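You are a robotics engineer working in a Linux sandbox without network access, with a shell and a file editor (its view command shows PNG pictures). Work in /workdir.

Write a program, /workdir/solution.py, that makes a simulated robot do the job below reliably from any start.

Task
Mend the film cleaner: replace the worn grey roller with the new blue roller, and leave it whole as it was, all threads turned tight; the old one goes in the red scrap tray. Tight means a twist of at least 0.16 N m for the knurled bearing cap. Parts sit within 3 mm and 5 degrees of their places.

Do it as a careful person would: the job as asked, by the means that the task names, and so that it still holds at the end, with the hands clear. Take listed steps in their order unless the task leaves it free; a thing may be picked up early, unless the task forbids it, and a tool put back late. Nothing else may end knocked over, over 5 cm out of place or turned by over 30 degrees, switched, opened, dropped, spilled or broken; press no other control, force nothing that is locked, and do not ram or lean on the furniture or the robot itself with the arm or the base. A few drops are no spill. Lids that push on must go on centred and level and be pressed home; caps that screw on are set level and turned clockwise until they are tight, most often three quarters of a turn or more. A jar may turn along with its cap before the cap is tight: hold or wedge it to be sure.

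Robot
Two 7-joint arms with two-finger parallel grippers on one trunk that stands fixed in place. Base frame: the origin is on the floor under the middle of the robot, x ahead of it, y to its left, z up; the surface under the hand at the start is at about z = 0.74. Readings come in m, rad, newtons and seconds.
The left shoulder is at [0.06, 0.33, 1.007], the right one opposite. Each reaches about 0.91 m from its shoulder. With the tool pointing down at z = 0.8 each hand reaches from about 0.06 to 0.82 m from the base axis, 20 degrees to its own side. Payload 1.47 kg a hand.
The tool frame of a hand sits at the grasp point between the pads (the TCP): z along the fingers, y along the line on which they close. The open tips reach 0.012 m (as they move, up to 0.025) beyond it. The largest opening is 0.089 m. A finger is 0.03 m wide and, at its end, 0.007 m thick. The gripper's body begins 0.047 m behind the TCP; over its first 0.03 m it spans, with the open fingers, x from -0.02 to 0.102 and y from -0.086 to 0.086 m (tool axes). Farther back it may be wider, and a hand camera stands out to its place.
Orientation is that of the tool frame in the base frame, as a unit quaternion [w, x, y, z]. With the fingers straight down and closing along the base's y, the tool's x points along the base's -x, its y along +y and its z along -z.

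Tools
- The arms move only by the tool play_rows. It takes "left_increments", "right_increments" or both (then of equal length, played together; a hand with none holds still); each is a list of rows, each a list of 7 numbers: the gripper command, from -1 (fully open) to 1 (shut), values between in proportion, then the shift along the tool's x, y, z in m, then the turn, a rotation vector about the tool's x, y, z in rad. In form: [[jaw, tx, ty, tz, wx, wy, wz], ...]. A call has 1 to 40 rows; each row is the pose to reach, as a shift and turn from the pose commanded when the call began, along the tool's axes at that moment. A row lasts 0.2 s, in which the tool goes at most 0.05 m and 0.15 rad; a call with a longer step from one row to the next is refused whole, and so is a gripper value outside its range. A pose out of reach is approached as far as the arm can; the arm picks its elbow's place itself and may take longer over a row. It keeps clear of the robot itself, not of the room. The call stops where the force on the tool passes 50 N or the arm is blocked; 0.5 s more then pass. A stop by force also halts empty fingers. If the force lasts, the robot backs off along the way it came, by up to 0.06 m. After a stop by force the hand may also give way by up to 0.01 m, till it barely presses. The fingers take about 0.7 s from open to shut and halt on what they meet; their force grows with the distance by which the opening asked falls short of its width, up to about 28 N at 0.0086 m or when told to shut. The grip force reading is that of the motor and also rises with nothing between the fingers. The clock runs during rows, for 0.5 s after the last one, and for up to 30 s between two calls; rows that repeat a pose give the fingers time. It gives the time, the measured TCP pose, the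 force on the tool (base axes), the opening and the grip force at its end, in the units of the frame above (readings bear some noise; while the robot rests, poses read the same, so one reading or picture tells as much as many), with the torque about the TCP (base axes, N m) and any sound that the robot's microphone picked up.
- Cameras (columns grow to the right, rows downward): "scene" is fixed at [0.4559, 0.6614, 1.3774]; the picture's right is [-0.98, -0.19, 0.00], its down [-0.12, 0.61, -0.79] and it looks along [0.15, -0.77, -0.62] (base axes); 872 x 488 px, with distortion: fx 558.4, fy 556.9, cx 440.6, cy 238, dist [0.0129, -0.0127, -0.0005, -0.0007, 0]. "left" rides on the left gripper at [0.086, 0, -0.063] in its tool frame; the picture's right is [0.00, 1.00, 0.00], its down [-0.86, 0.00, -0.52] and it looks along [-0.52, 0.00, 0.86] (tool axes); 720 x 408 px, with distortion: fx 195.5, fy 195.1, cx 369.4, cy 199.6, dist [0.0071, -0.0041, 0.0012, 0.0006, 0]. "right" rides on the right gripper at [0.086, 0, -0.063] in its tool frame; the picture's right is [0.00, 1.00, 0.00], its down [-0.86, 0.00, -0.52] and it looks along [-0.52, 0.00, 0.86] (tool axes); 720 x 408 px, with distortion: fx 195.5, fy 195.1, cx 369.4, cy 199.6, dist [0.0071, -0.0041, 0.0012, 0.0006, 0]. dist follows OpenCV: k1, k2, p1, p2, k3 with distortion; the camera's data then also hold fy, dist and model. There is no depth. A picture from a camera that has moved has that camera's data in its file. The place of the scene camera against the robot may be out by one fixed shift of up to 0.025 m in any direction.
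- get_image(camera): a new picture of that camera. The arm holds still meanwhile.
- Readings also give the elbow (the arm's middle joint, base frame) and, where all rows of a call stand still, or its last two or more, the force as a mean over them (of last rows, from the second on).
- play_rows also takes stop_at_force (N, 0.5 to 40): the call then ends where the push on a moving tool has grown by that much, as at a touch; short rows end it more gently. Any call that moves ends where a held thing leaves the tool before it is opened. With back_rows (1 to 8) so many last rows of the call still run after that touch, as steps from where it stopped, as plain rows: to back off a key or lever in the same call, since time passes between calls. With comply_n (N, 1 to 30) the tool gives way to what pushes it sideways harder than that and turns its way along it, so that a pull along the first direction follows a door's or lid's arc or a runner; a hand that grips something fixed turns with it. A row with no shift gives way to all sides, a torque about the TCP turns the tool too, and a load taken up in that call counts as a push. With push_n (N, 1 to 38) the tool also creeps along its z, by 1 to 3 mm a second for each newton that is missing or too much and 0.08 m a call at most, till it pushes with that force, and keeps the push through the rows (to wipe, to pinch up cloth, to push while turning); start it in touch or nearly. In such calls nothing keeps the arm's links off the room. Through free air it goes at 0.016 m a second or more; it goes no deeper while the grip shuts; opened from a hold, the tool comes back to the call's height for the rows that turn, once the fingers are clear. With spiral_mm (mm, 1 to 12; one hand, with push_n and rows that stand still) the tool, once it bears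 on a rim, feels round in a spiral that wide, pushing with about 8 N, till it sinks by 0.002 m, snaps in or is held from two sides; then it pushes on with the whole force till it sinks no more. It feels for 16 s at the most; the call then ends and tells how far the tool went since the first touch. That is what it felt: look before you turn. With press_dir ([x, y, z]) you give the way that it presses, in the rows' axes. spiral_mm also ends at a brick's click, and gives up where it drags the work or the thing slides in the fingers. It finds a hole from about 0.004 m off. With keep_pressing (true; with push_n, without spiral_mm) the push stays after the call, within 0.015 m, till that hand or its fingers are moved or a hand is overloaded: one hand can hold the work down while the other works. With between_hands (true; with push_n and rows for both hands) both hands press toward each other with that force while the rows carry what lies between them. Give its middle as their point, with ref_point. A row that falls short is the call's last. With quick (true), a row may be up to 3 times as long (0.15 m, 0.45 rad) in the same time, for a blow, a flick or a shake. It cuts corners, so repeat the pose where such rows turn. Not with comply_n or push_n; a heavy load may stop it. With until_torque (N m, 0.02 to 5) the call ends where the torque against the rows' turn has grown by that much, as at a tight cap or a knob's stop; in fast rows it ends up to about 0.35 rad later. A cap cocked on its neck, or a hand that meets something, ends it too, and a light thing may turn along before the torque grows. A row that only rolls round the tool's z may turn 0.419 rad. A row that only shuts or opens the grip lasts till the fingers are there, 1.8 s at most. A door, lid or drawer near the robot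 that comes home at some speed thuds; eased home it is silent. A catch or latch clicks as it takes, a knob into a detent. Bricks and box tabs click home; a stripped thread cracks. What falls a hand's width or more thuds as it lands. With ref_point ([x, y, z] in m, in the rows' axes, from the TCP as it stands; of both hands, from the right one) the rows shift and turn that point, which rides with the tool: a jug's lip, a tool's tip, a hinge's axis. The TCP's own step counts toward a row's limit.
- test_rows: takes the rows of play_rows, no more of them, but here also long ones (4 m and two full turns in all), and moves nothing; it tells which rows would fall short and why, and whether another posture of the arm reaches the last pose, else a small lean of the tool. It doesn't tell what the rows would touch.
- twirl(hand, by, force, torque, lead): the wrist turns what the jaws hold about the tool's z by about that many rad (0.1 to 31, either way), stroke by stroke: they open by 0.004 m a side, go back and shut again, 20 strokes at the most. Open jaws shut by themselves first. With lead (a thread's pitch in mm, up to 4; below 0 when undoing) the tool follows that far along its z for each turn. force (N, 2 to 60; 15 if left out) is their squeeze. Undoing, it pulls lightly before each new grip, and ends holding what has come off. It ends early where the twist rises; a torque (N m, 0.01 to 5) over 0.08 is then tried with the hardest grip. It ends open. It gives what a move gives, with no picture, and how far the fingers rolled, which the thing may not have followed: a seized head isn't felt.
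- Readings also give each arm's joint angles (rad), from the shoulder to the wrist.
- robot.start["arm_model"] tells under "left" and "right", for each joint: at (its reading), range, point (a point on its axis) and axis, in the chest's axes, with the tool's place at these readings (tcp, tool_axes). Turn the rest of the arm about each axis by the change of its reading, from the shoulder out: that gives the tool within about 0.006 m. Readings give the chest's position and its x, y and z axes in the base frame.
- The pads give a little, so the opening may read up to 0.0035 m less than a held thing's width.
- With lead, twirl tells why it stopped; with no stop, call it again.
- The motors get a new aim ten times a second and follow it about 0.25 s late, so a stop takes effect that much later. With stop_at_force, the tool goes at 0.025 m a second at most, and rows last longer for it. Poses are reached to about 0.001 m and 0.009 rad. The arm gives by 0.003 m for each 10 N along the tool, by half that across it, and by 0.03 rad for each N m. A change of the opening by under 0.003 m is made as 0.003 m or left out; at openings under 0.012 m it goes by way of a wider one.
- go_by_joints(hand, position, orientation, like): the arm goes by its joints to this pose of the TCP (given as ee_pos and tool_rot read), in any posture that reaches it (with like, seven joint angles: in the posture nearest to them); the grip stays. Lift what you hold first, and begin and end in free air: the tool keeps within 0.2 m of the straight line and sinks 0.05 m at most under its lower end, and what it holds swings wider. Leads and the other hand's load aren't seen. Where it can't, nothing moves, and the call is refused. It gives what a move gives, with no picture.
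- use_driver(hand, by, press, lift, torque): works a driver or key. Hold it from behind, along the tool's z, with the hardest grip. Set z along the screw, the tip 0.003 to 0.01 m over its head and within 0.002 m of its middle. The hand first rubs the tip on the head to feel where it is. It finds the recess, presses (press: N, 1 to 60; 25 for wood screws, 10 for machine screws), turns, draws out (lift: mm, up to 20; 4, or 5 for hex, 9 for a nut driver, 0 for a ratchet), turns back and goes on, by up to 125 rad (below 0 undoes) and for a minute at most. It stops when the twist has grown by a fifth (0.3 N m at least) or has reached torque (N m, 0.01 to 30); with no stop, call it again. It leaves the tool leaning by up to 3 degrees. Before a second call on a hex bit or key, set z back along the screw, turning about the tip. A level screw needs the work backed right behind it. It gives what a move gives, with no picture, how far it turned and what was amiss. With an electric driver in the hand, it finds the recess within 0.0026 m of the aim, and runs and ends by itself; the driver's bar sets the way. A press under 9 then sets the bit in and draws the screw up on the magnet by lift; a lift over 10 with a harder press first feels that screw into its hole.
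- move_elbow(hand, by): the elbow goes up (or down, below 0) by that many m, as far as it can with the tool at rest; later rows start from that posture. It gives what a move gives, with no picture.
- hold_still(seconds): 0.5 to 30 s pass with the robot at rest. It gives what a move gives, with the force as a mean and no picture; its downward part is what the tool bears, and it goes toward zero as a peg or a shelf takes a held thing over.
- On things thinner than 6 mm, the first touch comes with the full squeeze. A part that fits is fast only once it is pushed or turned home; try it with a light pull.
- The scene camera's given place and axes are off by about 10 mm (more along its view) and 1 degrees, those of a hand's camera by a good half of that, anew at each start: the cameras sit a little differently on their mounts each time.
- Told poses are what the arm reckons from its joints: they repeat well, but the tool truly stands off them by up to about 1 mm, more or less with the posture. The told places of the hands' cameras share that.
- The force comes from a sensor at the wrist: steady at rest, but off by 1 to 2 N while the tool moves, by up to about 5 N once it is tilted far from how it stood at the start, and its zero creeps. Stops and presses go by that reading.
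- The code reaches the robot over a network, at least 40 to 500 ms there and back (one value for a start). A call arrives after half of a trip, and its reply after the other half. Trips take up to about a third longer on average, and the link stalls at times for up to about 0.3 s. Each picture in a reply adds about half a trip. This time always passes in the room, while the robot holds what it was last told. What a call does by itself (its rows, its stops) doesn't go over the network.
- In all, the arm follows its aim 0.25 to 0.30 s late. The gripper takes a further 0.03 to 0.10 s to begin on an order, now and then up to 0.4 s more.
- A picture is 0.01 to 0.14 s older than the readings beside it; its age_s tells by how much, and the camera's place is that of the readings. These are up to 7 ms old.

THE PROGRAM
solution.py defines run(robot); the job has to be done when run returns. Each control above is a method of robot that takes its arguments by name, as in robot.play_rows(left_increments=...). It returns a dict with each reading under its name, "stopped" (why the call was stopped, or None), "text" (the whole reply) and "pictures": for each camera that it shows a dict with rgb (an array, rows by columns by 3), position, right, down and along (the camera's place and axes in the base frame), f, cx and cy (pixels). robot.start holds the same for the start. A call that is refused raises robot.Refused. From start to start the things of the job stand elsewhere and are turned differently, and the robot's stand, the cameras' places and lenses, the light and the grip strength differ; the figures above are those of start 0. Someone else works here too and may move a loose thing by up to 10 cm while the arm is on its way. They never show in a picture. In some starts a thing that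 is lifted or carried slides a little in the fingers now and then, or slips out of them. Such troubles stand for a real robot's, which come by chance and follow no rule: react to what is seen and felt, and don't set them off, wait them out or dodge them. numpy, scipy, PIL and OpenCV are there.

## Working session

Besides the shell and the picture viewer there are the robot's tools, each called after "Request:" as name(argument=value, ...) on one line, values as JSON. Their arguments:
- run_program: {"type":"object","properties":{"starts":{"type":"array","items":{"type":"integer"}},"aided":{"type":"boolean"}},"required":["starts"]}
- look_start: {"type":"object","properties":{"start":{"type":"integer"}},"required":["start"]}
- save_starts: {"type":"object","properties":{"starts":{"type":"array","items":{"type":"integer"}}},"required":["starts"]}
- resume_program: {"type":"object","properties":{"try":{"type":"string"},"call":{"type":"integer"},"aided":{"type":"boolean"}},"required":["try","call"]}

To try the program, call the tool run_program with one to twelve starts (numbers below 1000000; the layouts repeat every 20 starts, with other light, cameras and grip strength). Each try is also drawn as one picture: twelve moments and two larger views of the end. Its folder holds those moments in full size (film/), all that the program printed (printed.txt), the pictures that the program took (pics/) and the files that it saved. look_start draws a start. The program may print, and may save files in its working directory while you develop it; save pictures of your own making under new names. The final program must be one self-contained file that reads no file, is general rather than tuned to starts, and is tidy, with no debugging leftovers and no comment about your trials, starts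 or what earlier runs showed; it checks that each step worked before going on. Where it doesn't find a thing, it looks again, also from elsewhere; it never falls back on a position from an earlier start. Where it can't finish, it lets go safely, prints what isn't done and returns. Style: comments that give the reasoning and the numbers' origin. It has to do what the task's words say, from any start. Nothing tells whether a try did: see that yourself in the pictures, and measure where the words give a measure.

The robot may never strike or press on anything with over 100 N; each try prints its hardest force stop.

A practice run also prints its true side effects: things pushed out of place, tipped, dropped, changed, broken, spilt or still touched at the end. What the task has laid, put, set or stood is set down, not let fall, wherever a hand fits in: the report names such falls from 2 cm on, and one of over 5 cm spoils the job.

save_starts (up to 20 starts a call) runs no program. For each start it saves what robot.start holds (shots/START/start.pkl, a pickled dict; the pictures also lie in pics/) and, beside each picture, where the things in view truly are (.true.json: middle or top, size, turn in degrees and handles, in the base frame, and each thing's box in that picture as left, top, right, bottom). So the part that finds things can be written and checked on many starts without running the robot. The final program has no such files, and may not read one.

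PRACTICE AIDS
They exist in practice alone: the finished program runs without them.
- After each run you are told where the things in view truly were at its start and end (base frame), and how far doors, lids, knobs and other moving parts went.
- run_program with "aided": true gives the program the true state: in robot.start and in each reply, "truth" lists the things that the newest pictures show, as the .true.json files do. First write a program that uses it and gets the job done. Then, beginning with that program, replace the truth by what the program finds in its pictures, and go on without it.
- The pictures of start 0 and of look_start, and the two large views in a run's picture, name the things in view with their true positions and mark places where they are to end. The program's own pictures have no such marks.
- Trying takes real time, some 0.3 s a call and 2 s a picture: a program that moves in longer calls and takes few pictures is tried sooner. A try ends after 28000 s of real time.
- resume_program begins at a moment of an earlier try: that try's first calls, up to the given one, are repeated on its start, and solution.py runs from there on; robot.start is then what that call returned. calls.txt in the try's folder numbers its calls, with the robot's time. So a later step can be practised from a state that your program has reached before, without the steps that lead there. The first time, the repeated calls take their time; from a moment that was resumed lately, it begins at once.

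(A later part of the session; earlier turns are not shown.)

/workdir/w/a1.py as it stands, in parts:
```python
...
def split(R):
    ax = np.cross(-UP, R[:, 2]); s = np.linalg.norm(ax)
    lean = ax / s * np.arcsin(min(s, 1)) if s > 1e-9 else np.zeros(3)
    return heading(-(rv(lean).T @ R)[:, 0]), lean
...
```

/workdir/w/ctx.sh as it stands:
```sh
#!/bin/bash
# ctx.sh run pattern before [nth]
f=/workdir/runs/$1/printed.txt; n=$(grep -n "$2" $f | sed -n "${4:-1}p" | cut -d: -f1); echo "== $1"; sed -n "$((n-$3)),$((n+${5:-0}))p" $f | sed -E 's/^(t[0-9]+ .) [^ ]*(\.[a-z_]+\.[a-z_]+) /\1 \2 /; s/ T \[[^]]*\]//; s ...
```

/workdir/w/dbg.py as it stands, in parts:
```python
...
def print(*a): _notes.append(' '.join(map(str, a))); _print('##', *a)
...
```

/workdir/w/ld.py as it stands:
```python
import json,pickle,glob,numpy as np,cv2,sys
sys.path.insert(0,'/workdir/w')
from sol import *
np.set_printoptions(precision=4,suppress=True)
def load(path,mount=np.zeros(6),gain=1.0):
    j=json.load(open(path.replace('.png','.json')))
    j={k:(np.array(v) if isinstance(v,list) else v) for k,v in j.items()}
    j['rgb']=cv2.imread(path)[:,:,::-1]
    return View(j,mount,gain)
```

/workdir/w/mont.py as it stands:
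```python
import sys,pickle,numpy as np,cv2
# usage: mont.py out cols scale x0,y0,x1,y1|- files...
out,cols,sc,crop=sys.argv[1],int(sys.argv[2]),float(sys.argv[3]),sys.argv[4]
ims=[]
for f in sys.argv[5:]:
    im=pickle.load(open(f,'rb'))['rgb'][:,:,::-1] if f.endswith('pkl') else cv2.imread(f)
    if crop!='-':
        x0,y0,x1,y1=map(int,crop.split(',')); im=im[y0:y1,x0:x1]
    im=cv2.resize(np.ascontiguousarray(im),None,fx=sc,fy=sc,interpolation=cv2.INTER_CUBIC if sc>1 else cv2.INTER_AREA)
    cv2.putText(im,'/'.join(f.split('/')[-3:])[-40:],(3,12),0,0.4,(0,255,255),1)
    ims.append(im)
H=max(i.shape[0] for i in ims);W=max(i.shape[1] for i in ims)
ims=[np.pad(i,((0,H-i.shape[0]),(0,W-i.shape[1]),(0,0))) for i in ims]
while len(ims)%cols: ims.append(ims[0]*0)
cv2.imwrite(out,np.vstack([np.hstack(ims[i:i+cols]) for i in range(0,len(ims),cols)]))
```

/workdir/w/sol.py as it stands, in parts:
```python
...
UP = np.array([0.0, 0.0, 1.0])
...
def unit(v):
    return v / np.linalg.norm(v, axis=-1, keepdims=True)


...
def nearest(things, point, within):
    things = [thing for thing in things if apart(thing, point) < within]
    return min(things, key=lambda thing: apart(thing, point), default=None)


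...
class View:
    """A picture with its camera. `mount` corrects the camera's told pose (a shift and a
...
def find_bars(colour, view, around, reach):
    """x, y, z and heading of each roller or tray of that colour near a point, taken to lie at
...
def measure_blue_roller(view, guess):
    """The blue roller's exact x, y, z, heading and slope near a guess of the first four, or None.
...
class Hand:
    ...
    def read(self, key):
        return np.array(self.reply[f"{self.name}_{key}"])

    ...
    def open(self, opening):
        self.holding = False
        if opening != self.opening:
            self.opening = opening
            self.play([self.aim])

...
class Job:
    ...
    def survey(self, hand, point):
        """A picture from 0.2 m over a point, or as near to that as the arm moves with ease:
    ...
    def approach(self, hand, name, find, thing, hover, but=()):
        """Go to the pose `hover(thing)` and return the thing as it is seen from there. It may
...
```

```bash
cd /workdir/w; grep -A200 INJECT ../runs/023_start111/printed.txt | grep 'NOW\|find_bars\|SEEK\|LOOK\|##' | head -40 | cut -c1-170; ./ctx.sh 023_start117 'fell short' 22 1 26
```

```text
## INJECT 0.075 0.003 0.1 0.0
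NOW new blue roller [0.585, 0.318, 0.776] -28.0 [0.734, 0.818]
NOW roller rest [0.645, 0.279, 0.753] -32.0 [0.74, 0.766]
## Trying to fit the blue roller: the part slipped out of the fingers.
LOOK 29 fit_blue_roller.pick_roller.find_roller.approach
    find_bars blue [0.5874 0.3173 0.773  2.6529] err [ 2.4 -0.7 -3. ]
LOOK 30 fit_blue_roller.pick_roller.find_roller.approach.seek.survey
    find_bars blue [0.5854 0.3193 0.773  2.618 ] err [ 0.4  1.3 -3. ]; [0.8954 0.0693 0.773  1.3265]
LOOK 31 fit_blue_roller.pick_roller.find_roller.approach.seek.survey
    find_bars blue [0.5834 0.3233 0.773  2.5482] err [-1.6  5.3 -3. ]; [ 0.8854 -0.1447  0.773   1.6057]
    SEEK blue roller [0.5828 0.3184 0.7817 2.5482]
LOOK 32 fit_blue_roller.pick_roller.find_roller.approach
    find_bars blue [0.5628 0.3304 0.7817 2.6529] err [-22.2  12.4   5.7]
LOOK 33 fit_blue_roller.pick_roller.find_roller.approach.seek.survey
    find_bars blue [0.5848 0.3184 0.7817 2.618 ] err [-0.2  0.4  5.7]; [0.8928 0.0904 0.7817 1.2915]
LOOK 34 fit_blue_roller.pick_roller.find_roller.approach.seek.survey
    find_bars blue [0.5848 0.3164 0.7817 2.5482] err [-0.2 -1.6  5.7]; [ 0.8748 -0.1276  0.7817  1.5708]; [ 0.8748 -0.1256  0.7817  1.5708]; [0.8948 0.0984 0.7817 1.2566]
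    SEEK blue roller [0.5867 0.3183 0.777  2.5482]
LOOK 35 fit_blue_roller.pick_roller.find_roller.approach
    find_bars blue [0.5547 0.3343 0.777  2.6529] err [-30.3  16.3   1. ]
LOOK 36 fit_blue_roller.pick_roller.find_roller.approach.seek.survey
    find_bars blue [0.5867 0.3183 0.777  2.618 ] err [1.7 0.3 1. ]
LOOK 37 fit_blue_roller.pick_roller.find_roller.approach.seek.survey
    find_bars blue [0.5867 0.3183 0.777  2.5482] err [1.7 0.3 1. ]; [ 0.8827 -0.1277  0.777   1.5708]; [ 0.8827 -0.1257  0.777   1.5708]; [ 0.8827 -0.1237  0.777   1.5708
    SEEK blue roller [0.5867 0.3183 0.777  2.5482]
LOOK 38 fit_blue_roller.pick_roller.find_roller.approach
    find_bars blue [0.5567 0.3343 0.777  2.6529] err [-28.3  16.3   1. ]
LOOK 39 fit_blue_roller.pick_roller.find_roller.approach.seek.survey
    find_bars blue [0.5867 0.3183 0.777  2.618 ] err [1.7 0.3 1. ]
LOOK 40 fit_blue_roller.pick_roller.find_roller.approach.seek.survey
    find_bars blue [0.5867 0.3183 0.777  2.5482] err [1.7 0.3 1. ]; [ 0.8827 -0.1277  0.777   1.5708]; [ 0.8827 -0.1257  0.777   1.5708]; [ 0.8827 -0.1237  0.777   1.5708
    SEEK blue roller [0.5867 0.3183 0.777  2.5482]
## Trying to fit the blue roller: the blue roller isn't where it seems to be from above.
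LOOK 41 fit_blue_roller.pick_roller.find_roller.approach
    find_bars blue [0.5874 0.3173 0.773  2.6529] err [ 2.4 -0.7 -3. ]
LOOK 42 fit_blue_roller.pick_roller.find_roller.approach.seek.survey
    find_bars blue [0.5854 0.3193 0.773  2.618 ] err [ 0.4  1.3 -3. ]; [0.8954 0.0693 0.773  1.3265]
LOOK 43 fit_blue_roller.pick_roller.find_roller.approach.seek.survey
    find_bars blue [0.5854 0.3233 0.773  2.5133] err [ 0.4  5.3 -3. ]; [ 0.8854 -0.1447  0.773   1.6057]
    SEEK blue roller [0.5837 0.3182 0.7818 2.5133]
== 023_start117
t390 l .travel.go [0.4179 0.1396 0.8533 2.6196] e [ 0.5 -0.2 -0.3] [ 2 -1 2] F [-0.3 0. 0.1] w 0.0888 j [ 0.2 -0. 0.3 -0. ] 
t391 l .travel.go [0.4174 0.1399 0.839 2.6158] e [0. 0.1 0. ] [-2 -1 2] F [-0.5 -0.1 0.2] w 0.0888 j [ 0.2 -0. 0.3 -0. ] 
LOOK 37 fit_blue_roller.pick_roller.find_roller.approach
 find_bars blue [0.4134 0.1418 0.759 2.618 ] err [-3.6 1.8 3. ]
t393 l .find_roller.go [0.413 0.1419 0.8089 2.6158] e [-0.4 0.1 -0.1] [-2 -1 2] F [-0.5 0.2 0. ] w 0.0888 j [ 0.2 0.1 0.3 -0. ] 
LOOK 38 fit_blue_roller.pick_roller.find_roller
 measure_blue_roller [ 0.4161 0.141 0.7573 2.6158 -0.0039] err [-0.9 1. 1.3]
t395 l .straddle.open [0.4129 0.1419 0.8091 2.6158] e [-0.3 0.1 0.2] [-1 -1 2] F [-0.7 0.1 0.1] w 0.0541 j [ 0.2 0.1 0.3 -0. ] 
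t396 l .straddle.go [0.416 0.1408 0.8092 2.6158] e [-0.1 -0.2 0.3] [ 0 -1 2] F [-0.5 -0.3 0.3] w 0.0541 j [ 0.2 0.1 0.3 -0. ] 
t399 l .straddle.feel [0.417 0.1413 0.7683 2.6177] e [ 0.9 0.3 -0. ] [ 2 -1 2] F [-0.6 -0.2 0.2] w 0.0541 j [0.2 0.2 0.3 0. ] IH [ 0.7 1.1 12.3] y-30 t170 z0.756
t401 l .grip.open [0.4167 0.1408 0.7686 2.6177] e [ 0.3 -0.3 0.3] [1 3 1] F [-0.6 -0.2 0.4] w 0.0317 j [0.2 0.2 0.3 0. ] IH [ 0.7 0.6 12.6] y-30 t170 z0.756
t405 l .pick_roller.feel [0.4161 0.1413 0.8294 2.6177] e [-0.3 0.2 0.3] [ 1 2 -1] F [-0.6 -0.1 -2.9] w 0.0317 j [ 0.2 0. 0.3 -0. ] IH [ 0.1 0.3 12.4] y-30 t170 z0.817
t409 l .carry_roller.go [ 0.586 -0.0146 0.8293 4.7152] e [ 0.3 -0.1 0.2] [-1 3 0] F [-0.6 -0.1 -2.9] w 0.0317 j [0.6 0.7 0. 2.2] IH [ 0.6 -1. 13.3] y90 t170 z0.816
t410 l .carry_roller.go [ 0.6297 -0.0139 0.8293 4.7209] e [-0.4 0.4 0.2] [ 4 1 -1] F [-0.8 0. -2.7] w 0.0317 j [ 0.5 0.8 -0. 2.1] IH [-0.1 -0.7 13.3] y90 t170 z0.816
LOOK 39 fit_blue_roller
 measure_blue_roller [ 0.629 -0.0131 0.8178 1.5754 -0.0029] err [0. 0.9 0.8]
t412 l .lower_into_slots.go [ 0.6317 -0.0154 0.8126 4.7209] e [ 0.5 0.3 -0.3] [ 4 1 -1] F [-0.6 -0.2 -2.9] w 0.0317 j [ 0.6 0.9 -0. 2.1] IH [ 0.4 -0.7 12.6] y90 t170 z0.8
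t414 l .lower_into_slots.feel [ 0.6316 -0.0162 0.8021 4.7195] e [ 0.4 -0.5 23.2] [ 3 0 -3] F [-1. 0.1 -2.4] w 0.0317 j [0.5 0.9 0. 2.1] the force on the tool changed IH [ 0.2 -0.6 13.1] y90 t170 z0.789
t416 l fit_blue_roller.lower_into_slots [ 0.6311 -0.016 0.7916 4.7152] e [ -0.1 -0.3 -10.5] [-1 -1 -1] F [-3.4 -0.2 -0.5] w 0.0317 j [0.5 0.9 0. 2.1] IH [ 0. -1.1 12.6] y90 t170 z0.779
t434 l fit_blue_roller.lower_into_slots [ 0.6306 -0.0148 0.7856 4.7011] e [-0.5 1.2 -6. ] [-14 8 -9] F [-4.9 -8.8 3.6] w 0.0317 j [0.5 0.9 0. 2.1] IH [ 0.7 -0.7 12.6] y90 t169 z0.773
t436 l fit_blue_roller.open [ 0.6304 -0.0148 0.7856 4.7039] e [-0.2 0. 0. ] [3 0 0] F [-0.3 0. 0.3] w 0.0541 j [0.5 0.9 0. 2.1] IH [ 0.7 -0.5 12.6] y90 t165 z0.773
t438 l .rise_to.go [ 0.6357 -0.0063 0.8267 4.7039] e [ 5.1 8.5 -2.4] [ 3 -1 -1] F [-0.3 0.2 0.1] w 0.0541 j [ 0.5 0.8 -0. 2.1] 
## Trying to fit the blue roller: the left hand fell short of its pose.
t439 l .rise_to.go [ 0.6358 -0.0066 0.8539 4.7039] e [ 0.1 -0.3 0.3] [0 1 1] F [-0.5 0. 0.1] w 0.0541 j [ 0.5 0.8 -0. 2.1] 
t443 l .travel.go [0.562 0.4905 0.9472 5.5404] e [2.1 0.5 0.2] [-2 0 -4] F [-0.2 -0.2 0. ] w 0.0541 j [ 0.1 0.2 -0.4 2. ] 
t444 l .go.settle [0.5597 0.4897 0.9474 5.5378] e [-0.2 -0.3 0.4] [-4 0 -4] F [-0.2 0. 0.1] w 0.0541 j [ 0.1 0.2 -0.4 2. ] 
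t446 l .find_roller.open [0.5599 0.4899 0.9466 5.5448] e [0. 0.2 0.1] [0 0 0] F [-0.6 -0.2 0.1] w 0.0701 j [-0.2 0.2 -0.1 2.1] 
t450 l .travel.go [ 0.6294 -0.0161 0.8543 4.7152] e [-1.3 -0.7 0.7] [-1 1 -1] F [-0.3 -0.4 0.6] w 0.0701 j [0.4 0.8 0.2 2.2] 
LOOK 40 fit_blue_roller.pick_roller.find_roller.approach
 find_bars blue [ 0.6287 -0.0154 0.7736 1.5708] err [-1.3 -1.4 0.6]
t452 l .find_roller.go [ 0.6296 -0.015 0.8245 4.7152] e [-1.1 0.4 0.9] [-1 3 0] F [-0.4 0. 0.3] w 0.0701 j [0.4 0.8 0.2 2.2] 
LOOK 41 fit_blue_roller.pick_roller.find_roller
 measure_blue_roller [ 0.6295 -0.014 0.7736 1.5712 -0.0133] err [-0.5 0. 0.6]
t454 l .straddle.open [ 0.6297 -0.0151 0.8247 4.7152] e [-0.6 0.2 0.8] [-1 -1 -3] F [-0.4 -0.1 0.2] w 0.0541 j [0.4 0.8 0.2 2.2] 
t455 l .straddle.go [ 0.6295 -0.0138 0.8246 4.7152] e [-0. 0.2 0.7] [ 2 0 -3] F [-0.5 -0.1 0. ] w 0.0541 j [0.4 0.8 0.2 2.2] 
t458 l .straddle.feel [ 0.6293 -0.0143 0.7844 4.7152] e [-0.2 -0.3 -0.2] [ 2 0 -3] F [-0.3 -0.1 0.3] w 0.0541 j [0.4 0.9 0.2 2.2] IH [ 0.3 0.7 11.4] y90 t165 z0.773
t459 l .grip.open [ 0.63 -0.0145 0.7851 4.7067] e [ 0.5 -0.4 0.5] [-7 -1 -3] F [ 1.9 -0.6 0.3] w 0.0317 j [0.4 0.9 0.2 2.2] IH [ 0.5 -0.1 12.1] y90 t165 z0.773
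t461 l .pick_roller.feel [ 0.63 -0.0145 0.785 4.7096] e [ 0.5 -0.4 -45.2] [-4 1 0] F [0.9 0. 0. ] w 0.0317 j [0.4 0.9 0.2 2.2] the force on the tool changed IH [ 0.5 -0. 12. ] y90 t165 z0.773
## Trying to fit the blue roller: the blue roller is caught on something.
t462 l let_go.feel [ 0.63 -0.0145 0.785 4.7096] e [ 0.5 -0.4 20.4] [-4 1 0] F [ 0. -0.4 0.6] w 0.0317 j [0.4 0.9 0.2 2.2] the force on the tool changed IH [ 0.5 -0. 12. ] y90 t165 z0.773
t464 l let_go.open [ 0.6293 -0.0137 0.7853 4.7096] e [-0.2 0.4 0.3] [-4 1 0] F [-0.6 -0.2 0.2] w 0.0541 j [0.4 0.9 0.2 2.2] IH [-0.3 0.7 12.3] y90 t165 z0.773
t465 l .rise_to.go [ 0.6289 -0.0145 0.8537 4.7096] e [-0.6 -0.4 0.1] [-4 0 -2] F [-0.5 -0.2 0.1] w 0.0541 j [0.4 0.8 0.2 2.2] 
t469 l .travel.go [0.5601 0.4903 0.9459 5.5701] e [ 0.2 0.3 -1.1] [ 3 -2 1] F [-0.5 0. 0.1] w 0.0541 j [-0.2 0.2 -0.2 2.1] 
## Not done: fit the blue roller; screw the left cap tight; screw the right cap tight.
STATE table 0.740599953670527 studs [array([0.6302, 0.0899, 0.8097]), array([ 0.6311, -0.1206, 0.8096])] seen [array([0.6297, 0.0905, 0.8097]), array([ 0.6305, -0.1212, 0.8096])] mounts [array([-2.7705, 3.0416, -0.2021, 
TIME 469.8
END {'name': 'new blue roller', 'centre': [0.63, -0.014, 0.773], 'size': [0.238, 0.032, 0.032], 'yaw': 90.0, 'tilt': 165, 'foot_top_z': [0.753, 0.792]}
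END {'name': 'knurled bearing cap', 'centre': [0.5, 0.05, 0.755], 'size': [0.035, 0.035, 0.03], 'yaw': -56.0, 'tilt': 0, 'foot_top_z': [0.74, 0.77]}
END {'name': 'knurled bearing cap', 'centre': [0.499, -0.081, 0.755], 'size': [0.035, 0.035, 0.03], 'yaw': -37.0, 'tilt': 0, 'foot_top_z': [0.74, 0.77]}
```

```bash
cd /workdir/w; cat ../runs/01[4-9]_*/printed.txt ../runs/02*/printed.txt | grep -h 'Trying' | sed 's/## //; s/[0-9.]* m,/X m,/; s/left\|right/L/' | sort | uniq -c | sort -rn; for f in ../runs/01[68]_*/printed.txt ../runs/023*/printed.txt; do grep ' r .*pick_roller.grip' $f | tail -n +2 | sed -E "s/^.*open \[([^]]*)\].* w ([0-9.]+).*IH/${f:8:12} \1 \2/"; done | cut -c1-130
```

```text
     41 Trying to fit the blue roller: the part slipped out of the fingers.
     25 Trying to lay the grey roller in the tray: the part slipped out of the fingers.
     21 Trying to screw the L cap tight: the part slipped out of the fingers.
     16 Trying to take the L cap off: the part slipped out of the fingers.
      3 Trying to take the L cap off: the cap is nowhere to be seen.
      3 Trying to screw the L cap tight: the fingers land on something beside the part.
      3 Trying to screw the L cap tight: the cap is nowhere to be seen.
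      3 Trying to fit the blue roller: the fingers land on something beside the part.
      3 Trying to fit the blue roller: the blue roller isn't where it seems to be from above.
      3 Trying to fit the blue roller: the blue roller doesn't sink into the slots.
      2 Trying to screw the L cap tight: the right hand fell short of its pose.
      2 Trying to screw the L cap tight: the fingers shut to X m, not to 0.035 m.
      2 Trying to fit the blue roller: the blue roller isn't seen in the fingers.
      1 Trying to take the L cap off: the fingers shut to X m, not to 0.035 m.
      1 Trying to screw the L cap tight: the cap doesn't sink onto its thread.
      1 Trying to screw the L cap tight: the cap binds after 0.4 turns.
      1 Trying to lay the grey roller in the tray: the grey roller is caught on something.
      1 Trying to fit the blue roller: the blue roller is caught on something.
      1 Trying to fit the blue roller: the L hand fell short of its pose.
023_start108  0.5799 -0.0143  0.7838  1.5708 0.0316 [ 0.7 -0.1 10.8] y-90 t16 z0.773sed: -e expression #1, char 54: unknown option to 's'
sed: -e expression #1, char 54: unknown option to 's'
sed: -e expression #1, char 54: unknown option to 's'
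sed: -e expression #1, char 54: unknown option to 's'
sed: -e expression #1, char 54: unknown option to 's'
sed: -e expression #1, char 54: unknown option to 's'
sed: -e expression #1, char 54: unknown option to 's'
sed: -e expression #1, char 54: unknown option to 's'
sed: -e expression #1, char 54: unknown option to 's'
sed: -e expression #1, char 54: unknown option to 's'
sed: -e expression #1, char 54: unknown option to 's'
sed: -e expression #1, char 54: unknown option to 's'
sed: -e expression #1, char 54: unknown option to 's'
sed: -e expression #1, char 54: unknown option to 's'
sed: -e expression #1, char 54: unknown option to 's'
sed: -e expression #1, char 54: unknown option to 's'
sed: -e expression #1, char 54: unknown option to 's'
sed: -e expression #1, char 54: unknown option to 's'
sed: -e expression #1, char 54: unknown option to 's'
sed: -e expression #1, char 54: unknown option to 's'
sed: -e expression #1, char 54: unknown option to 's'
sed: -e expression #1, char 54: unknown option to 's'
sed: -e expression #1, char 54: unknown option to 's'
sed: -e expression #1, char 54: unknown option to 's'
```

```bash
cd /workdir/w; for s in 107 108; do ./ctx.sh 023_start$s "isn't seen in the fingers" 10 1 2; done; ./ctx.sh 023_start115 "doesn't sink onto" 12 1 42 | grep -v 'refit_cap.screw'
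```

```text
== 023_start107
 measure_blue_roller [0.5422 0.3268 0.7822 3.0787 0.2696] err [ 0.2 -1.2 1.2]
t383 l .straddle.open [0.5434 0.3257 0.832 3.0736] e [ 0.3 0. -0. ] [1 1 1] F [ 0.3 -0.1 0.6] w 0.054 j [-0.2 0.2 0.2 -0. ] 
t384 l .straddle.go [0.5722 0.3248 0.8319 3.0736] e [ 0. -0.1 -0.1] [-5 0 4] F [-0.2 0.1 0.1] w 0.054 j [-0.2 0.3 0.2 -0. ] 
t388 l .straddle.feel [0.5722 0.3246 0.7852 3.0816] e [ 0. -0.3 0.1] [3 2 2] F [ 0. -0.1 0.4] w 0.054 j [-0.1 0.4 0.2 0. ] IH [-30.3 -1.6 4.3] y-4 t21 z0.781
t389 l .grip.open [0.5724 0.3247 0.7855 3.0816] e [ 0.2 -0.1 0.4] [ 2 1 -1] F [0.6 0.4 0.4] w 0.032 j [-0.1 0.4 0.2 0. ] IH [-30.5 -0.5 4.5] y-4 t21 z0.781
t394 l .pick_roller.feel [0.5722 0.325 0.8603 3.0816] e [0. 0.2 0.6] [ 2 1 -3] F [-0.1 0.3 -2.6] w 0.032 j [-0.1 0.3 0.2 -0. ] IH [-30.3 -1.2 4.2] y-4 t21 z0.856
t398 l .carry_roller.go [0.5842 0.064 0.8602 4.7096] e [-0.9 0.4 0.5] [-3 -3 -6] F [ 0. 0.1 -2.4] w 0.032 j [0.4 0.5 0. 2.1] IH [-30. -0.1 5.3] y89 t21 z0.855
t399 l .carry_roller.go [0.6286 0.0644 0.86 4.7096] e [-0.4 0.8 0.3] [-3 -3 -6] F [-0.2 0.2 -2.6] w 0.032 j [0.4 0.6 0. 2. ] IH [-29.4 -0.5 5.1] y89 t21 z0.855
LOOK 37 fit_blue_roller
 measure_blue_roller NONE
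## Trying to fit the blue roller: the blue roller isn't seen in the fingers.
t404 l let_go.feel [0.629 0.0632 0.8058 4.7096] e [ 0. -0.4 42.2] [-3 6 -8] F [ 0.8 0.5 -2.8] w 0.0316 j [0.4 0.7 0. 2. ] : the force on the tool changed IH [-30.2 0. 5.6] y90 t20 z0.8
t405 l let_go.open [0.6288 0.0637 0.8064 4.7096] e [-0.2 0.1 0.6] [-3 -6 -3] F [ 0.1 -0.1 0.3] w 0.054 j [0.4 0.7 0. 2. ] 
== 023_start108
 measure_blue_roller [0.4983 0.2178 0.7777 0.2973 0.276 ] err [-0.7 0.8 0.7]
t395 l .straddle.open [0.4962 0.2168 0.8224 3.4186] e [-0.1 -0.1 0.1] [-1 -1 0] F [-0.3 0.3 0.1] w 0.054 j [-0.4 0.2 0.6 0.7] 
t396 l .straddle.go [0.4701 0.21 0.8221 3.4367] e [ 0.5 1. -0.2] [-2 -2 -2] F [-0.3 0.4 0.2] w 0.054 j [-0.4 0.1 0.6 0.7] 
t399 l .straddle.feel [0.4694 0.2085 0.7804 3.4367] e [-0.2 -0.5 0. ] [-2 -2 0] F [-0.2 0. -0.1] w 0.054 j [-0.3 0.2 0.6 0.8] IH [30.8 0.5 3.4] y17 t16 z0.777
t400 l .grip.open [0.4693 0.2085 0.7804 3.4367] e [-0.2 -0.3 0. ] [-1 -1 0] F [-0.4 -0.3 -0.2] w 0.032 j [-0.3 0.2 0.6 0.8] IH [29.9 0.2 3.4] y17 t16 z0.777
t405 l .pick_roller.feel [0.4694 0.2088 0.8603 3.4367] e [-0.1 -0. -0.2] [-1 -2 2] F [-0.1 0.3 -3. ] w 0.0316 j [-0.4 0. 0.6 0.6] IH [31. -0.2 4.2] y17 t16 z0.856
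t408 l .carry_roller.go [ 0.5354 -0.0446 0.8598 4.7096] e [ 0.5 -0.1 -0.7] [ 0 0 -3] F [-0.3 0.5 -3. ] w 0.0316 j [0.3 0.6 0.5 2.4] IH [30.6 0.5 3.8] y90 t16 z0.856
t410 l .carry_roller.go [ 0.5795 -0.0444 0.8595 4.7096] e [ 0.7 0.2 -1. ] [ 0 0 -3] F [-0.3 0.5 -2.9] w 0.0316 j [0.3 0.7 0.5 2.4] IH [30.4 0.4 3.5] y90 t16 z0.856
LOOK 41 fit_blue_roller
 measure_blue_roller NONE
## Trying to fit the blue roller: the blue roller isn't seen in the fingers.
t413 l let_go.feel [ 0.5801 -0.0446 0.8084 4.7124] e [ 1.3 0. 44.7] [2 3 0] F [-0.2 -0.2 -2.4] w 0.0316 j [0.3 0.8 0.4 2.4] : the force on the tool changed IH [30.6 -0.1 4.5] y90 t16 z0.804
t415 l let_go.open [ 0.5801 -0.0446 0.8084 4.7124] e [1.3 0. 0. ] [2 3 0] F [-0.4 0.2 -0.2] w 0.054 j [0.3 0.8 0.4 2.4] 
== 023_start115
t508 r .rise_to.go [0.4984 0.0201 0.8112 3.8079] e [-0.2 -0.1 0.9] [-8 0 -5] F [-0.3 0.2 0.3] w 0.0535 j [0.4 0.5 0.3 0.1] 
t511 r .straddle.go [0.4989 0.0201 0.8105 5.3872] e [0.3 0. 0.2] [ 1 0 -4] F [-0.1 0.2 0. ] w 0.0535 j [ 0.1 0.6 0.6 -1.3] 
t514 r .straddle.feel [0.4982 0.0199 0.7728 5.3872] e [-0.4 -0.2 -0.5] [ 1 -1 -2] F [0.2 0.2 0.1] w 0.0535 j [ 0.2 0.6 0.6 -1.3] IH [-1. 1.5 17.8] y-37 t0 z0.755
t516 r .grip.open [0.4983 0.02 0.7731 5.3872] e [-0.2 -0. -0. ] [ 1 0 -4] F [0.1 0. 0.5] w 0.0337 j [ 0.2 0.6 0.6 -1.3] IH [-1.2 -0.1 18.1] y-37 t0 z0.755
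t518 r .rise_to.go [0.4984 0.0202 0.8334 5.3854] e [-0.1 0.2 0.1] [-1 1 -2] F [ 0. -0.2 -0.1] w 0.0337 j [ 0.1 0.5 0.6 -1.3] IH [-0.5 0.3 18.4] y-37 t0 z0.815
t520 r .travel.go [ 0.6292 -0.0199 0.8325 6.0868] e [-0.1 -0.1 -0.8] [-5 1 -6] F [-0.7 0. -0.4] w 0.0337 j [ 0.1 0.9 0.6 -2.2] IH [ 0.3 -0.2 18.5] y3 t0 z0.814
t522 r .start_cap.feel [ 0.6301 -0.0196 0.8163 6.095 ] e [0.8 0.2 7. ] [3 0 2] F [0.1 0. 0.9] w 0.0337 j [ 0.1 0.9 0.6 -2.2] : the force on the tool changed IH [-0. -0.4 18.3] y4 t0 z0.798
LOOK 40 refit_cap.start_cap.cap_stands
 find_dots [ 0.6324 -0.0202 0.8138] err [ 2.4 -0.2 0.8]
t534 r refit_cap.start_cap [ 0.6302 -0.0201 0.8164 6.097 ] e [ 0.9 -0.3 0.1] [ 5 1 10] F [0.9 1.1 0.2] w 0.0337 j [ 0.1 0.9 0.6 -2.2] : it sank and bears again, or i IH [-0.2 -0.9 18.4] y4 t1 z0.798
LOOK 41 refit_cap.start_cap.cap_stands
 find_dots [ 0.632 -0.0207 0.8138] err [2. 0.3 0.8]
## Trying to screw the right cap tight: the cap doesn't sink onto its thread.
t536 r let_go.feel [ 0.6306 -0.02 0.8164 6.097 ] e [ 0.4 0.1 52.1] [ 0 -2 0] F [0. 0.3 0.8] w 0.0337 j [ 0.1 0.9 0.6 -2.2] : the force on the tool changed IH [ 0.4 -0.1 18.4] y4 t1 z0.798
t537 r let_go.open [ 0.6306 -0.02 0.8164 6.097 ] e [0.4 0.1 0. ] [0 0 0] F [ 0.2 -0.2 0.1] w 0.0535 j [ 0.1 0.9 0.6 -2.2] IH [ 0.4 -0.1 18.4] y4 t0 z0.798
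t538 r .rise_to.go [ 0.6302 -0.0198 0.8536 6.097 ] e [0. 0.3 0.3] [ 0 0 -2] F [-0.5 0. 0.4] w 0.0535 j [ 0.1 0.8 0.7 -2.2] 
t542 r .travel.go [ 0.559 -0.4897 0.9487 5.2816] e [-1. 0.2 1.8] [-2 -2 1] F [-0.3 0.2 0.4] w 0.0535 j [-0.7 0.2 0.5 -2.4] 
t543 r .go.settle [ 0.5606 -0.4899 0.9466 5.2816] e [ 0.6 0. -0.3] [-2 -2 1] F [-0.1 0.1 0.3] w 0.0535 j [-0.7 0.2 0.5 -2.4] 
t548 r .travel.go [ 0.6275 -0.0192 0.8541 3.6446] e [-1.8 0.6 0.8] [4 3 3] F [-0.5 0.2 0.1] w 0.0535 j [0.4 0.7 0.1 0. ] 
t550 r .go.settle [ 0.6299 -0.0197 0.8539 3.6345] e [0.6 0.1 0.6] [-6 -3 -3] F [-0.1 0. 0.2] w 0.0535 j [0.4 0.7 0.1 0.1] 
t551 r .travel.go [ 0.6299 -0.0203 0.8492 3.6345] e [ 0.6 -0.5 -0.1] [-6 -6 -1] F [-0.2 -0.4 0.5] w 0.0535 j [0.4 0.7 0.1 0.1] 
LOOK 42 refit_cap.pick_cap.find.approach
 find_dots [ 0.6258 -0.0222 0.8093] err [-4.2 -2.2 -3.7]
t553 r .straddle.go [ 0.6298 -0.0199 0.8493 3.6408] e [ 0.5 -0.1 -0. ] [0 0 0] F [-0.2 0.2 0.4] w 0.0535 j [0.4 0.7 0.1 0. ] 
t556 r .straddle.feel [ 0.6294 -0.0199 0.8118 3.6408] e [ 0.1 -0.1 -0.5] [0 0 0] F [-0.2 -0.2 0.3] w 0.0535 j [0.4 0.8 0.1 0.1] IH [ 0.5 0.4 13.8] y4 t0 z0.798
t558 r .unscrew.regrip [ 0.629 -0.0197 0.8125 1.1882] e [-0.3 0.1 0.2] [-1 3 -5] F [-0.5 0.1 0.1] w 0.0535 j [ 0.7 0.8 -0.3 2.3] IH [-0. -1. 14.5] y4 t0 z0.798
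t559 r .grip.open [ 0.629 -0.0197 0.8124 1.191 ] e [-0.2 0.1 0. ] [ 2 2 -3] F [-0.6 0.2 0. ] w 0.0347 j [ 0.7 0.8 -0.3 2.3] IH [-0. -1. 14.4] y4 t0 z0.798
t563 r .unscrew.screw [ 0.63 -0.0201 0.8139 6.0928] e [ 0.8 -0.3 0.4] [ 1 0 -3] F [-0.1 -0.1 0.2] w 0.0347 j [ 0.1 0.9 0.6 -2.2] IH [-0.1 -0.9 15.9] y-75 t1 z0.798
t564 r .regrip.open [ 0.6301 -0.0201 0.814 6.0928] e [ 0.9 -0.3 0.5] [ 1 0 -3] F [-0.2 0. 0.4] w 0.0465 j [ 0.1 0.9 0.6 -2.2] IH [ 0.2 0. 16. ] y-76 t0 z0.798
t568 r .unscrew.regrip [ 0.6285 -0.0202 0.8137 1.191 ] e [-0.4 -0.3 0.2] [ 2 1 -2] F [ 0.1 -0.3 0.4] w 0.0465 j [ 0.7 0.8 -0.3 2.3] IH [-0.7 -1.3 15.7] y-76 t0 z0.798
t570 r .grip.open [ 0.6286 -0.0201 0.8139 1.191 ] e [-0.2 -0.1 0.3] [ 1 1 -1] F [ 0.3 -0.1 0.2] w 0.0347 j [ 0.7 0.8 -0.3 2.3] IH [-0.6 -1.2 15.9] y-77 t0 z0.798
t574 r .unscrew.screw [ 0.6289 -0.0198 0.815 6.0928] e [0.1 0.2 0.3] [ 0 -3 -1] F [0.8 0.4 0.7] w 0.0347 j [ 0.1 0.9 0.6 -2.2] IH [-1.1 0. 17. ] y-156 t0 z0.798
t575 r .regrip.open [ 0.6287 -0.0198 0.8148 6.0928] e [-0.1 0.2 0.1] [ 0 -5 -1] F [-0.2 -0.3 0.4] w 0.0465 j [ 0.1 0.9 0.6 -2.2] IH [-1.3 0.1 16.8] y-156 t0 z0.798
t579 r .unscrew.regrip [ 0.6284 -0.0196 0.8142 1.191 ] e [-0.3 0.2 -0.4] [ 2 2 -3] F [-0.1 0.3 0.1] w 0.0465 j [ 0.7 0.8 -0.3 2.3] IH [-0.2 -1.6 16.2] y-156 t0 z0.798
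t580 r .grip.open [ 0.6288 -0.02 0.8144 1.1882] e [ 0.2 -0.3 -0.1] [-2 0 -1] F [ 0.3 -0.3 0.2] w 0.0337 j [ 0.7 0.8 -0.3 2.3] IH [-0.4 -1.1 16.4] y-157 t0 z0.798
t584 r .unscrew.screw [ 0.6295 -0.0199 0.816 6.099 ] e [ 0.9 -0.2 0.3] [6 1 1] F [ 4. 1. -0.1] w 0.0337 j [ 0.1 0.9 0.6 -2.2] IH [-0.5 -0. 17. ] y124 t1 z0.799
t585 r .regrip.open [ 0.629 -0.0196 0.8155 6.0888] e [ 0.4 0.1 -0.2] [-4 -1 1] F [-0.1 -0.1 0. ] w 0.0469 j [ 0.1 0.9 0.6 -2.2] IH [-1.1 -0.2 17.5] y125 t0 z0.798
t589 r .unscrew.regrip [ 0.6293 -0.0201 0.8156 1.191 ] e [ 0.4 -0.3 -0.2] [ 2 6 -1] F [-0.1 -0.4 0.4] w 0.0469 j [ 0.7 0.8 -0.3 2.3] IH [-0.3 -0.6 17.6] y125 t0 z0.798
t591 r .grip.open [ 0.6292 -0.0196 0.8158 1.1938] e [0.2 0.3 0.1] [ 4 4 -1] F [-0.2 -0.8 0.4] w 0.0347 j [ 0.7 0.8 -0.3 2.3] IH [ 0.2 -0.9 17.8] y125 t0 z0.798
t594 r .unscrew.screw [ 0.6303 -0.0199 0.8178 6.099 ] e [ 1.3 -0. 0.9] [6 0 0] F [ 3.2 -0.1 -0.1] w 0.0347 j [ 0.1 0.9 0.6 -2.2] IH [ 0.3 -0.2 18.8] y46 t1 z0.799
t596 r .unscrew.feel [ 0.6285 -0.0198 0.8333 6.0928] e [-0.5 0.1 -0. ] [ 0 -1 4] F [-0.2 -0.3 -0.6] w 0.0347 j [ 0.1 0.8 0.6 -2.2] IH [ 0.4 -0.3 18.3] y46 t1 z0.815
t598 r .travel.go [ 0.6286 -0.0198 0.833 6.0928] e [-0.6 -0.1 -0.3] [1 0 4] F [-0.2 0. -0.6] w 0.0347 j [ 0.1 0.8 0.6 -2.2] IH [ 0.5 -0.3 19. ] y46 t1 z0.814
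t600 r .start_cap.feel [ 0.6295 -0.0196 0.8222 6.0928] e [ 0.3 0.1 12.9] [1 0 4] F [-0.1 0.2 0.6] w 0.0347 j [ 0.1 0.9 0.6 -2.2] : the force on the tool changed IH [ 0.3 -0.5 19.2] y46 t1 z0.803
LOOK 43 refit_cap.start_cap.cap_stands
 find_dots [ 0.6378 -0.0221 0.8138] err [ 8.8 -2.1 -4.2]
t606 r refit_cap.start_cap [ 0.6304 -0.0197 0.8171 6.0908] e [ 1.2 -0. -5.1] [-1 0 4] F [-0.1 -0.1 0.3] w 0.0347 j [ 0.1 0.9 0.6 -2.2] : it sank and bears again, or i IH [ 0.3 -0.4 19.1] y46 t0 z0.798
LOOK 44 refit_cap.start_cap.cap_stands
 find_dots [ 0.6318 -0.0204 0.8138] err [ 1.8 -0.4 0.8]
t608 r .regrip.open [ 0.6305 -0.0198 0.8171 6.0908] e [ 0.1 -0.1 0. ] [0 0 0] F [0. 0.2 0. ] w 0.0465 j [ 0.1 0.9 0.6 -2.2] IH [ 0.4 -0.3 19.1] y46 t0 z0.798
t609 r .run_cap_down.regrip [ 0.6293 -0.0192 0.8169 6.0908] e [0.1 0.5 0.1] [-1 0 4] F [0.2 0.4 0.2] w 0.0465 j [ 0.1 0.9 0.6 -2.2] IH [-0.9 -0.6 18.9] y46 t0 z0.798
t611 r .grip.open [ 0.6294 -0.0195 0.8164 6.0888] e [ 0.2 0. -0.4] [-3 -2 3] F [0. 0. 0.] w 0.0347 j [ 0.1 0.9 0.6 -2.2] IH [-0.8 -0.3 18.4] y46 t0 z0.798
t615 r .run_cap_down.screw [ 0.6291 -0.0205 0.8143 1.1793] e [-0.1 -1. -0.2] [-9 -5 -2] F [-3.4 -2.9 1.5] w 0.0347 j [ 0.7 0.8 -0.3 2.3] IH [-0.9 -0.6 17.3] y124 t0 z0.797
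t617 r .regrip.open [ 0.629 -0.0205 0.8143 1.1793] e [-0.2 -1. -0.2] [-9 -5 -2] F [-0.5 0.2 -0.2] w 0.0465 j [ 0.7 0.8 -0.3 2.3] IH [-0.9 -0.7 17.3] y124 t0 z0.797
t620 r .run_cap_down.regrip [ 0.6296 -0.0189 0.8153 6.097 ] e [ 0.4 0.8 -0.3] [ 5 0 -2] F [-0.3 0.2 -0.2] w 0.0465 j [ 0.1 0.9 0.6 -2.2] IH [-0.6 -1. 18.3] y124 t0 z0.797
t622 r .grip.open [ 0.6295 -0.0194 0.8154 6.095 ] e [ 0.2 0. -0.1] [ 1 -2 -1] F [-0.2 -0.2 0. ] w 0.0337 j [ 0.1 0.9 0.6 -2.2] IH [-0.6 -0.5 18.4] y124 t0 z0.797
```

```bash
cd /workdir/w; cat > t_r.py <<'EOF'
from ld import *
from multiprocessing import Pool
def one(f):
    cv2.setNumThreads(1)
    p=pickle.load(open(f,'rb'))
    if 'gain' not in p or not p['truth']: return []
    v=View(p,p['mount'],p['gain'])
    ts=[t for t in p['truth'] if 'blue' in t['name'] and 'centre' in t]
    if not ts: return []
    c=np.array(ts[0]['centre']); R=[]
    for dz in (0.0,0.02):
        bar=nearest(find_bars('blue',v,c+dz*UP,0.05),c,0.06)
        if bar is None: continue
        m=measure_blue_roller(v,bar)
        los=lambda q: np.linalg.norm(np.cross(unit(q[:3]-v.eye),c-v.eye))*1e3
        R.append(('survey' in f,dz,los(bar),np.nan if m is None else los(m),np.nan if m is None else (m[2]-c[2])*1e3,f))
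    return R
if __name__=='__main__':
    fs=[f for r in ('016','018','019','023') for f in glob.glob(f'/workdir/runs/{r}_*/p_*blue*survey.pkl')+glob.glob(f'/workdir/runs/{r}_*/p_*blue*approach.pkl')]
    R=sum(Pool(2).map(one,fs),[])
    for sv in (True,False):
      for dz in (0,0.02):
        E=np.array([r[2:5] for r in R if r[0]==sv and r[1]==dz]); print('survey' if sv else 'approach',dz,len(E),(~np.isnan(E)).sum(0)); print(np.nanpercentile(abs(E),[50,90,99,100],axis=0).round(1).T)
    for r in R:
        if r[3]>12 or abs(r[4])>25: print(np.round(r[1:5],2),r[5][14:45])
EOF
time python t_r.py; python - <<'EOF'
import glob,re,numpy as np
S=[]
for f in sorted(glob.glob('/workdir/runs/01[4-9]_*/printed.txt')+glob.glob('/workdir/runs/023*/printed.txt')):
    L=open(f).read().split('\n'); st=[l for l in L if l.startswith('STATE')]
    if not st: continue
    studs=[np.array(x.split(','),float) for x in re.findall(r'array\(\[([^\]]*)\]',st[0])[:2]]
    for a,b in zip(L,L[1:]):
        if a.startswith('LOOK') and a.endswith('cap_stands'):
            m=re.findall(r'\[([^\]]*)\]',b)
            if len(m)<2: print(f,b); continue
            d,e=np.array(m[0].split(),float),np.array(m[1].split(),float)
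            off=min(np.hypot(*(d-s)[:2]) for s in studs)*1e3
            S.append(('start' in a,round(d[2]-e[2]/1e3,3),off))
S=np.array(S)
for k in (1,0):
    for z in np.unique(S[S[:,0]==k,1]):
        o=S[(S[:,0]==k)&(S[:,1]==z),2]; print('start' if k else 'end',z,len(o),np.percentile(o,[0,50,90,100]).round(1))
EOF
```

```text
survey 0 220 [220 209 209]
[[  2.8   6.5  23.9  34.9]
 [  1.3   2.8  20.9  24.1]
 [  1.3   5.5  62.4 105.2]]
survey 0.02 220 [220 209 209]
[[  3.4   7.3  25.6  47.2]
 [  1.3   3.3  20.3  26.2]
 [  1.4   6.4  81.6 105.2]]
approach 0 137 [137 135 135]
[[ 3.4 23.9 27.8 27.8]
 [ 1.4  2.5 15.7 30.3]
 [ 0.9  2.6 16.8 43.6]]
approach 0.02 136 [136 133 133]
[[ 8.5 15.1 24.1 29.5]
 [ 1.4  2.5  6.   7.4]
 [ 1.   2.6  7.7  8.4]]
[  0.    24.04  19.72 -60.99] 016_start34/p_039_l_fit_blue_ro
[  0.02  22.14  19.72 -60.98] 016_start34/p_039_l_fit_blue_ro
[  0.    11.24  13.38 -35.07] 016_start33/p_036_l_fit_blue_ro
[  0.02  10.    13.39 -35.03] 016_start33/p_036_l_fit_blue_ro
[  0.    18.87  13.49 -39.38] 018_start96/p_062_l_fit_blue_ro
[  0.02   2.9   13.48 -39.37] 018_start96/p_062_l_fit_blue_ro
[  0.    23.29  18.46 -64.48] 018_start96/p_059_l_fit_blue_ro
[  0.02  11.31  18.45 -64.47] 018_start96/p_059_l_fit_blue_ro
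[   0.      9.89   24.08 -105.23] 018_start96/p_057_l_fit_blue_ro
[   0.02   14.9    24.08 -105.22] 018_start96/p_057_l_fit_blue_ro
[  0.    14.39  15.99 -48.96] 018_start96/p_056_l_fit_blue_ro
[  0.02  15.4   15.99 -48.89] 018_start96/p_056_l_fit_blue_ro
[  0.    11.52  13.92 -44.45] 018_start84/p_036_l_fit_blue_ro
[  0.02   4.14  13.91 -44.44] 018_start84/p_036_l_fit_blue_ro
[ 0.02  6.43 11.62 59.38] 023_start114/p_030_l_fit_blue_r
[ 0.02  6.67  5.22 60.3 ] 023_start114/p_033_l_fit_blue_r
[ 0.02  6.42 19.81 56.01] 023_start114/p_032_l_fit_blue_r
[ 0.    2.72 20.96 57.96] 023_start114/p_035_l_fit_blue_r
[ 0.02  6.03 14.16 86.92] 023_start114/p_035_l_fit_blue_r
[ 0.    0.   21.29 61.37] 023_start114/p_036_l_fit_blue_r
[ 0.02  1.88 26.21 83.11] 023_start114/p_036_l_fit_blue_r
[ 0.02  7.34 20.34 54.7 ] 023_start114/p_031_l_fit_blue_r
[  0.    18.02  16.74 -62.54] 023_start116/p_030_l_fit_blue_r
[  0.02  15.4   16.56 -61.31] 023_start116/p_030_l_fit_blue_r
[ 0.    4.9  30.29 43.65] 023_start114/p_034_l_fit_blue_r
[  0.    14.46  19.99 -19.79] 023_start112/p_029_l_fit_blue_r
start 0.813 108 [0.  0.8 1.5 3.2]
start 0.817 1 [4.5 4.5 4.5 4.5]
start 0.818 9 [3.9 7.3 8.8 8.9]
start 0.819 1 [8.8 8.8 8.8 8.8]
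end 0.809 105 [0.1 0.8 1.5 2.2]
real	1m29.772s
user	2m52.144s
sys	0m2.355s
```

```bash
cd /workdir/w; python mont.py /tmp/m.png 3 0.85 - ../runs/023_start114/p_03[4789]* ../runs/023_start112/p_029* ../runs/023_start111/p_032* ../runs/023_start107/p_03[67]* ../runs/023_start108/p_041*; grep -A150 INJECT ../runs/023_start114/printed.txt | grep 'NOW\|find_bars\|SEEK\|LOOK\|##\|measure_b' | head -34 | cut -c1-130
```

```text
## INJECT -0.105 0 -0.3 0.025
NOW new blue roller [0.588, 0.221, 0.781] -19.0 [0.752, 0.811]
NOW roller rest [0.485, 0.229, 0.753] -3.0 [0.74, 0.766]
## Trying to fit the blue roller: the part slipped out of the fingers.
LOOK 29 fit_blue_roller.pick_roller.find_roller.approach
    find_bars blue [0.5726 0.2277 0.7639 2.8972] err [-15.4   6.7 -17.1]
LOOK 30 fit_blue_roller.pick_roller.find_roller.approach.seek.survey
    find_bars blue [0.5926 0.2197 0.7639 2.8274] err [  4.6  -1.3 -17.1]; [0.7806 0.1477 0.7639 1.5708]; [0.7806 0.1497 0.7639 1.5
LOOK 31 fit_blue_roller.pick_roller.find_roller.approach.seek.survey
    find_bars blue [0.6246 0.2197 0.7639 2.8972] err [ 36.6  -1.3 -17.1]; [0.7926 0.1797 0.7639 1.501 ]; [ 0.8246 -0.0363  0.7639 
LOOK 32 fit_blue_roller.pick_roller.find_roller.approach.seek.survey
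    find_bars blue [0.6246 0.2177 0.7639 2.8623] err [ 36.6  -3.3 -17.1]
LOOK 33 fit_blue_roller.pick_roller.find_roller.approach.seek.survey
    find_bars blue [0.6186 0.2017 0.7639 2.7576] err [ 30.6 -19.3 -17.1]; [0.7786 0.1197 0.7639 1.6057]
    SEEK blue roller [0.6073 0.2131 0.7833 2.7576]
LOOK 34 fit_blue_roller.pick_roller.find_roller.approach
    find_bars blue [0.5813 0.2211 0.7833 2.8274] err [-6.7  0.1  2.3]
LOOK 35 fit_blue_roller.pick_roller.find_roller.approach.seek.survey
    find_bars blue [0.5893 0.2191 0.7833 2.7925] err [ 1.3 -1.9  2.3]; [0.7473 0.1591 0.7833 1.6057]
LOOK 36 fit_blue_roller.pick_roller.find_roller.approach.seek.survey
    find_bars blue [0.5893 0.2191 0.7833 2.8623] err [ 1.3 -1.9  2.3]; [0.7493 0.1711 0.7833 1.6057]; [ 0.7913 -0.0429  0.7833  1.
    SEEK blue roller [0.5893 0.2191 0.7833 2.8623]
LOOK 37 fit_blue_roller.pick_roller.find_roller.approach
    find_bars blue [0.5833 0.2211 0.7833 2.8274] err [-4.7  0.1  2.3]
LOOK 38 fit_blue_roller.pick_roller.find_roller
    measure_blue_roller  [ 0.5867  0.2197  0.7798  2.8136 -0.0545] err [-1.3 -1.3 -1.2]
LOOK 39 fit_blue_roller
    measure_blue_roller  [ 0.5786 -0.0162  0.8261  1.5773  0.086 ] err [-0.4 -1.2  1.1]
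LOOK 40 fit_blue_roller
    measure_blue_roller  [ 0.5793 -0.0173  0.8238  1.5779  0.0051] err [ 0.3 -1.3  0.8]
LOOK 41 fit_blue_roller
    measure_blue_roller  [ 0.5799 -0.0158  0.7732  1.5711 -0.0144] err [-0.1 -0.8  0.2]
LOOK 42 refit_cap.pick_cap.find.approach
LOOK 43 refit_cap.start_cap.cap_stands
```

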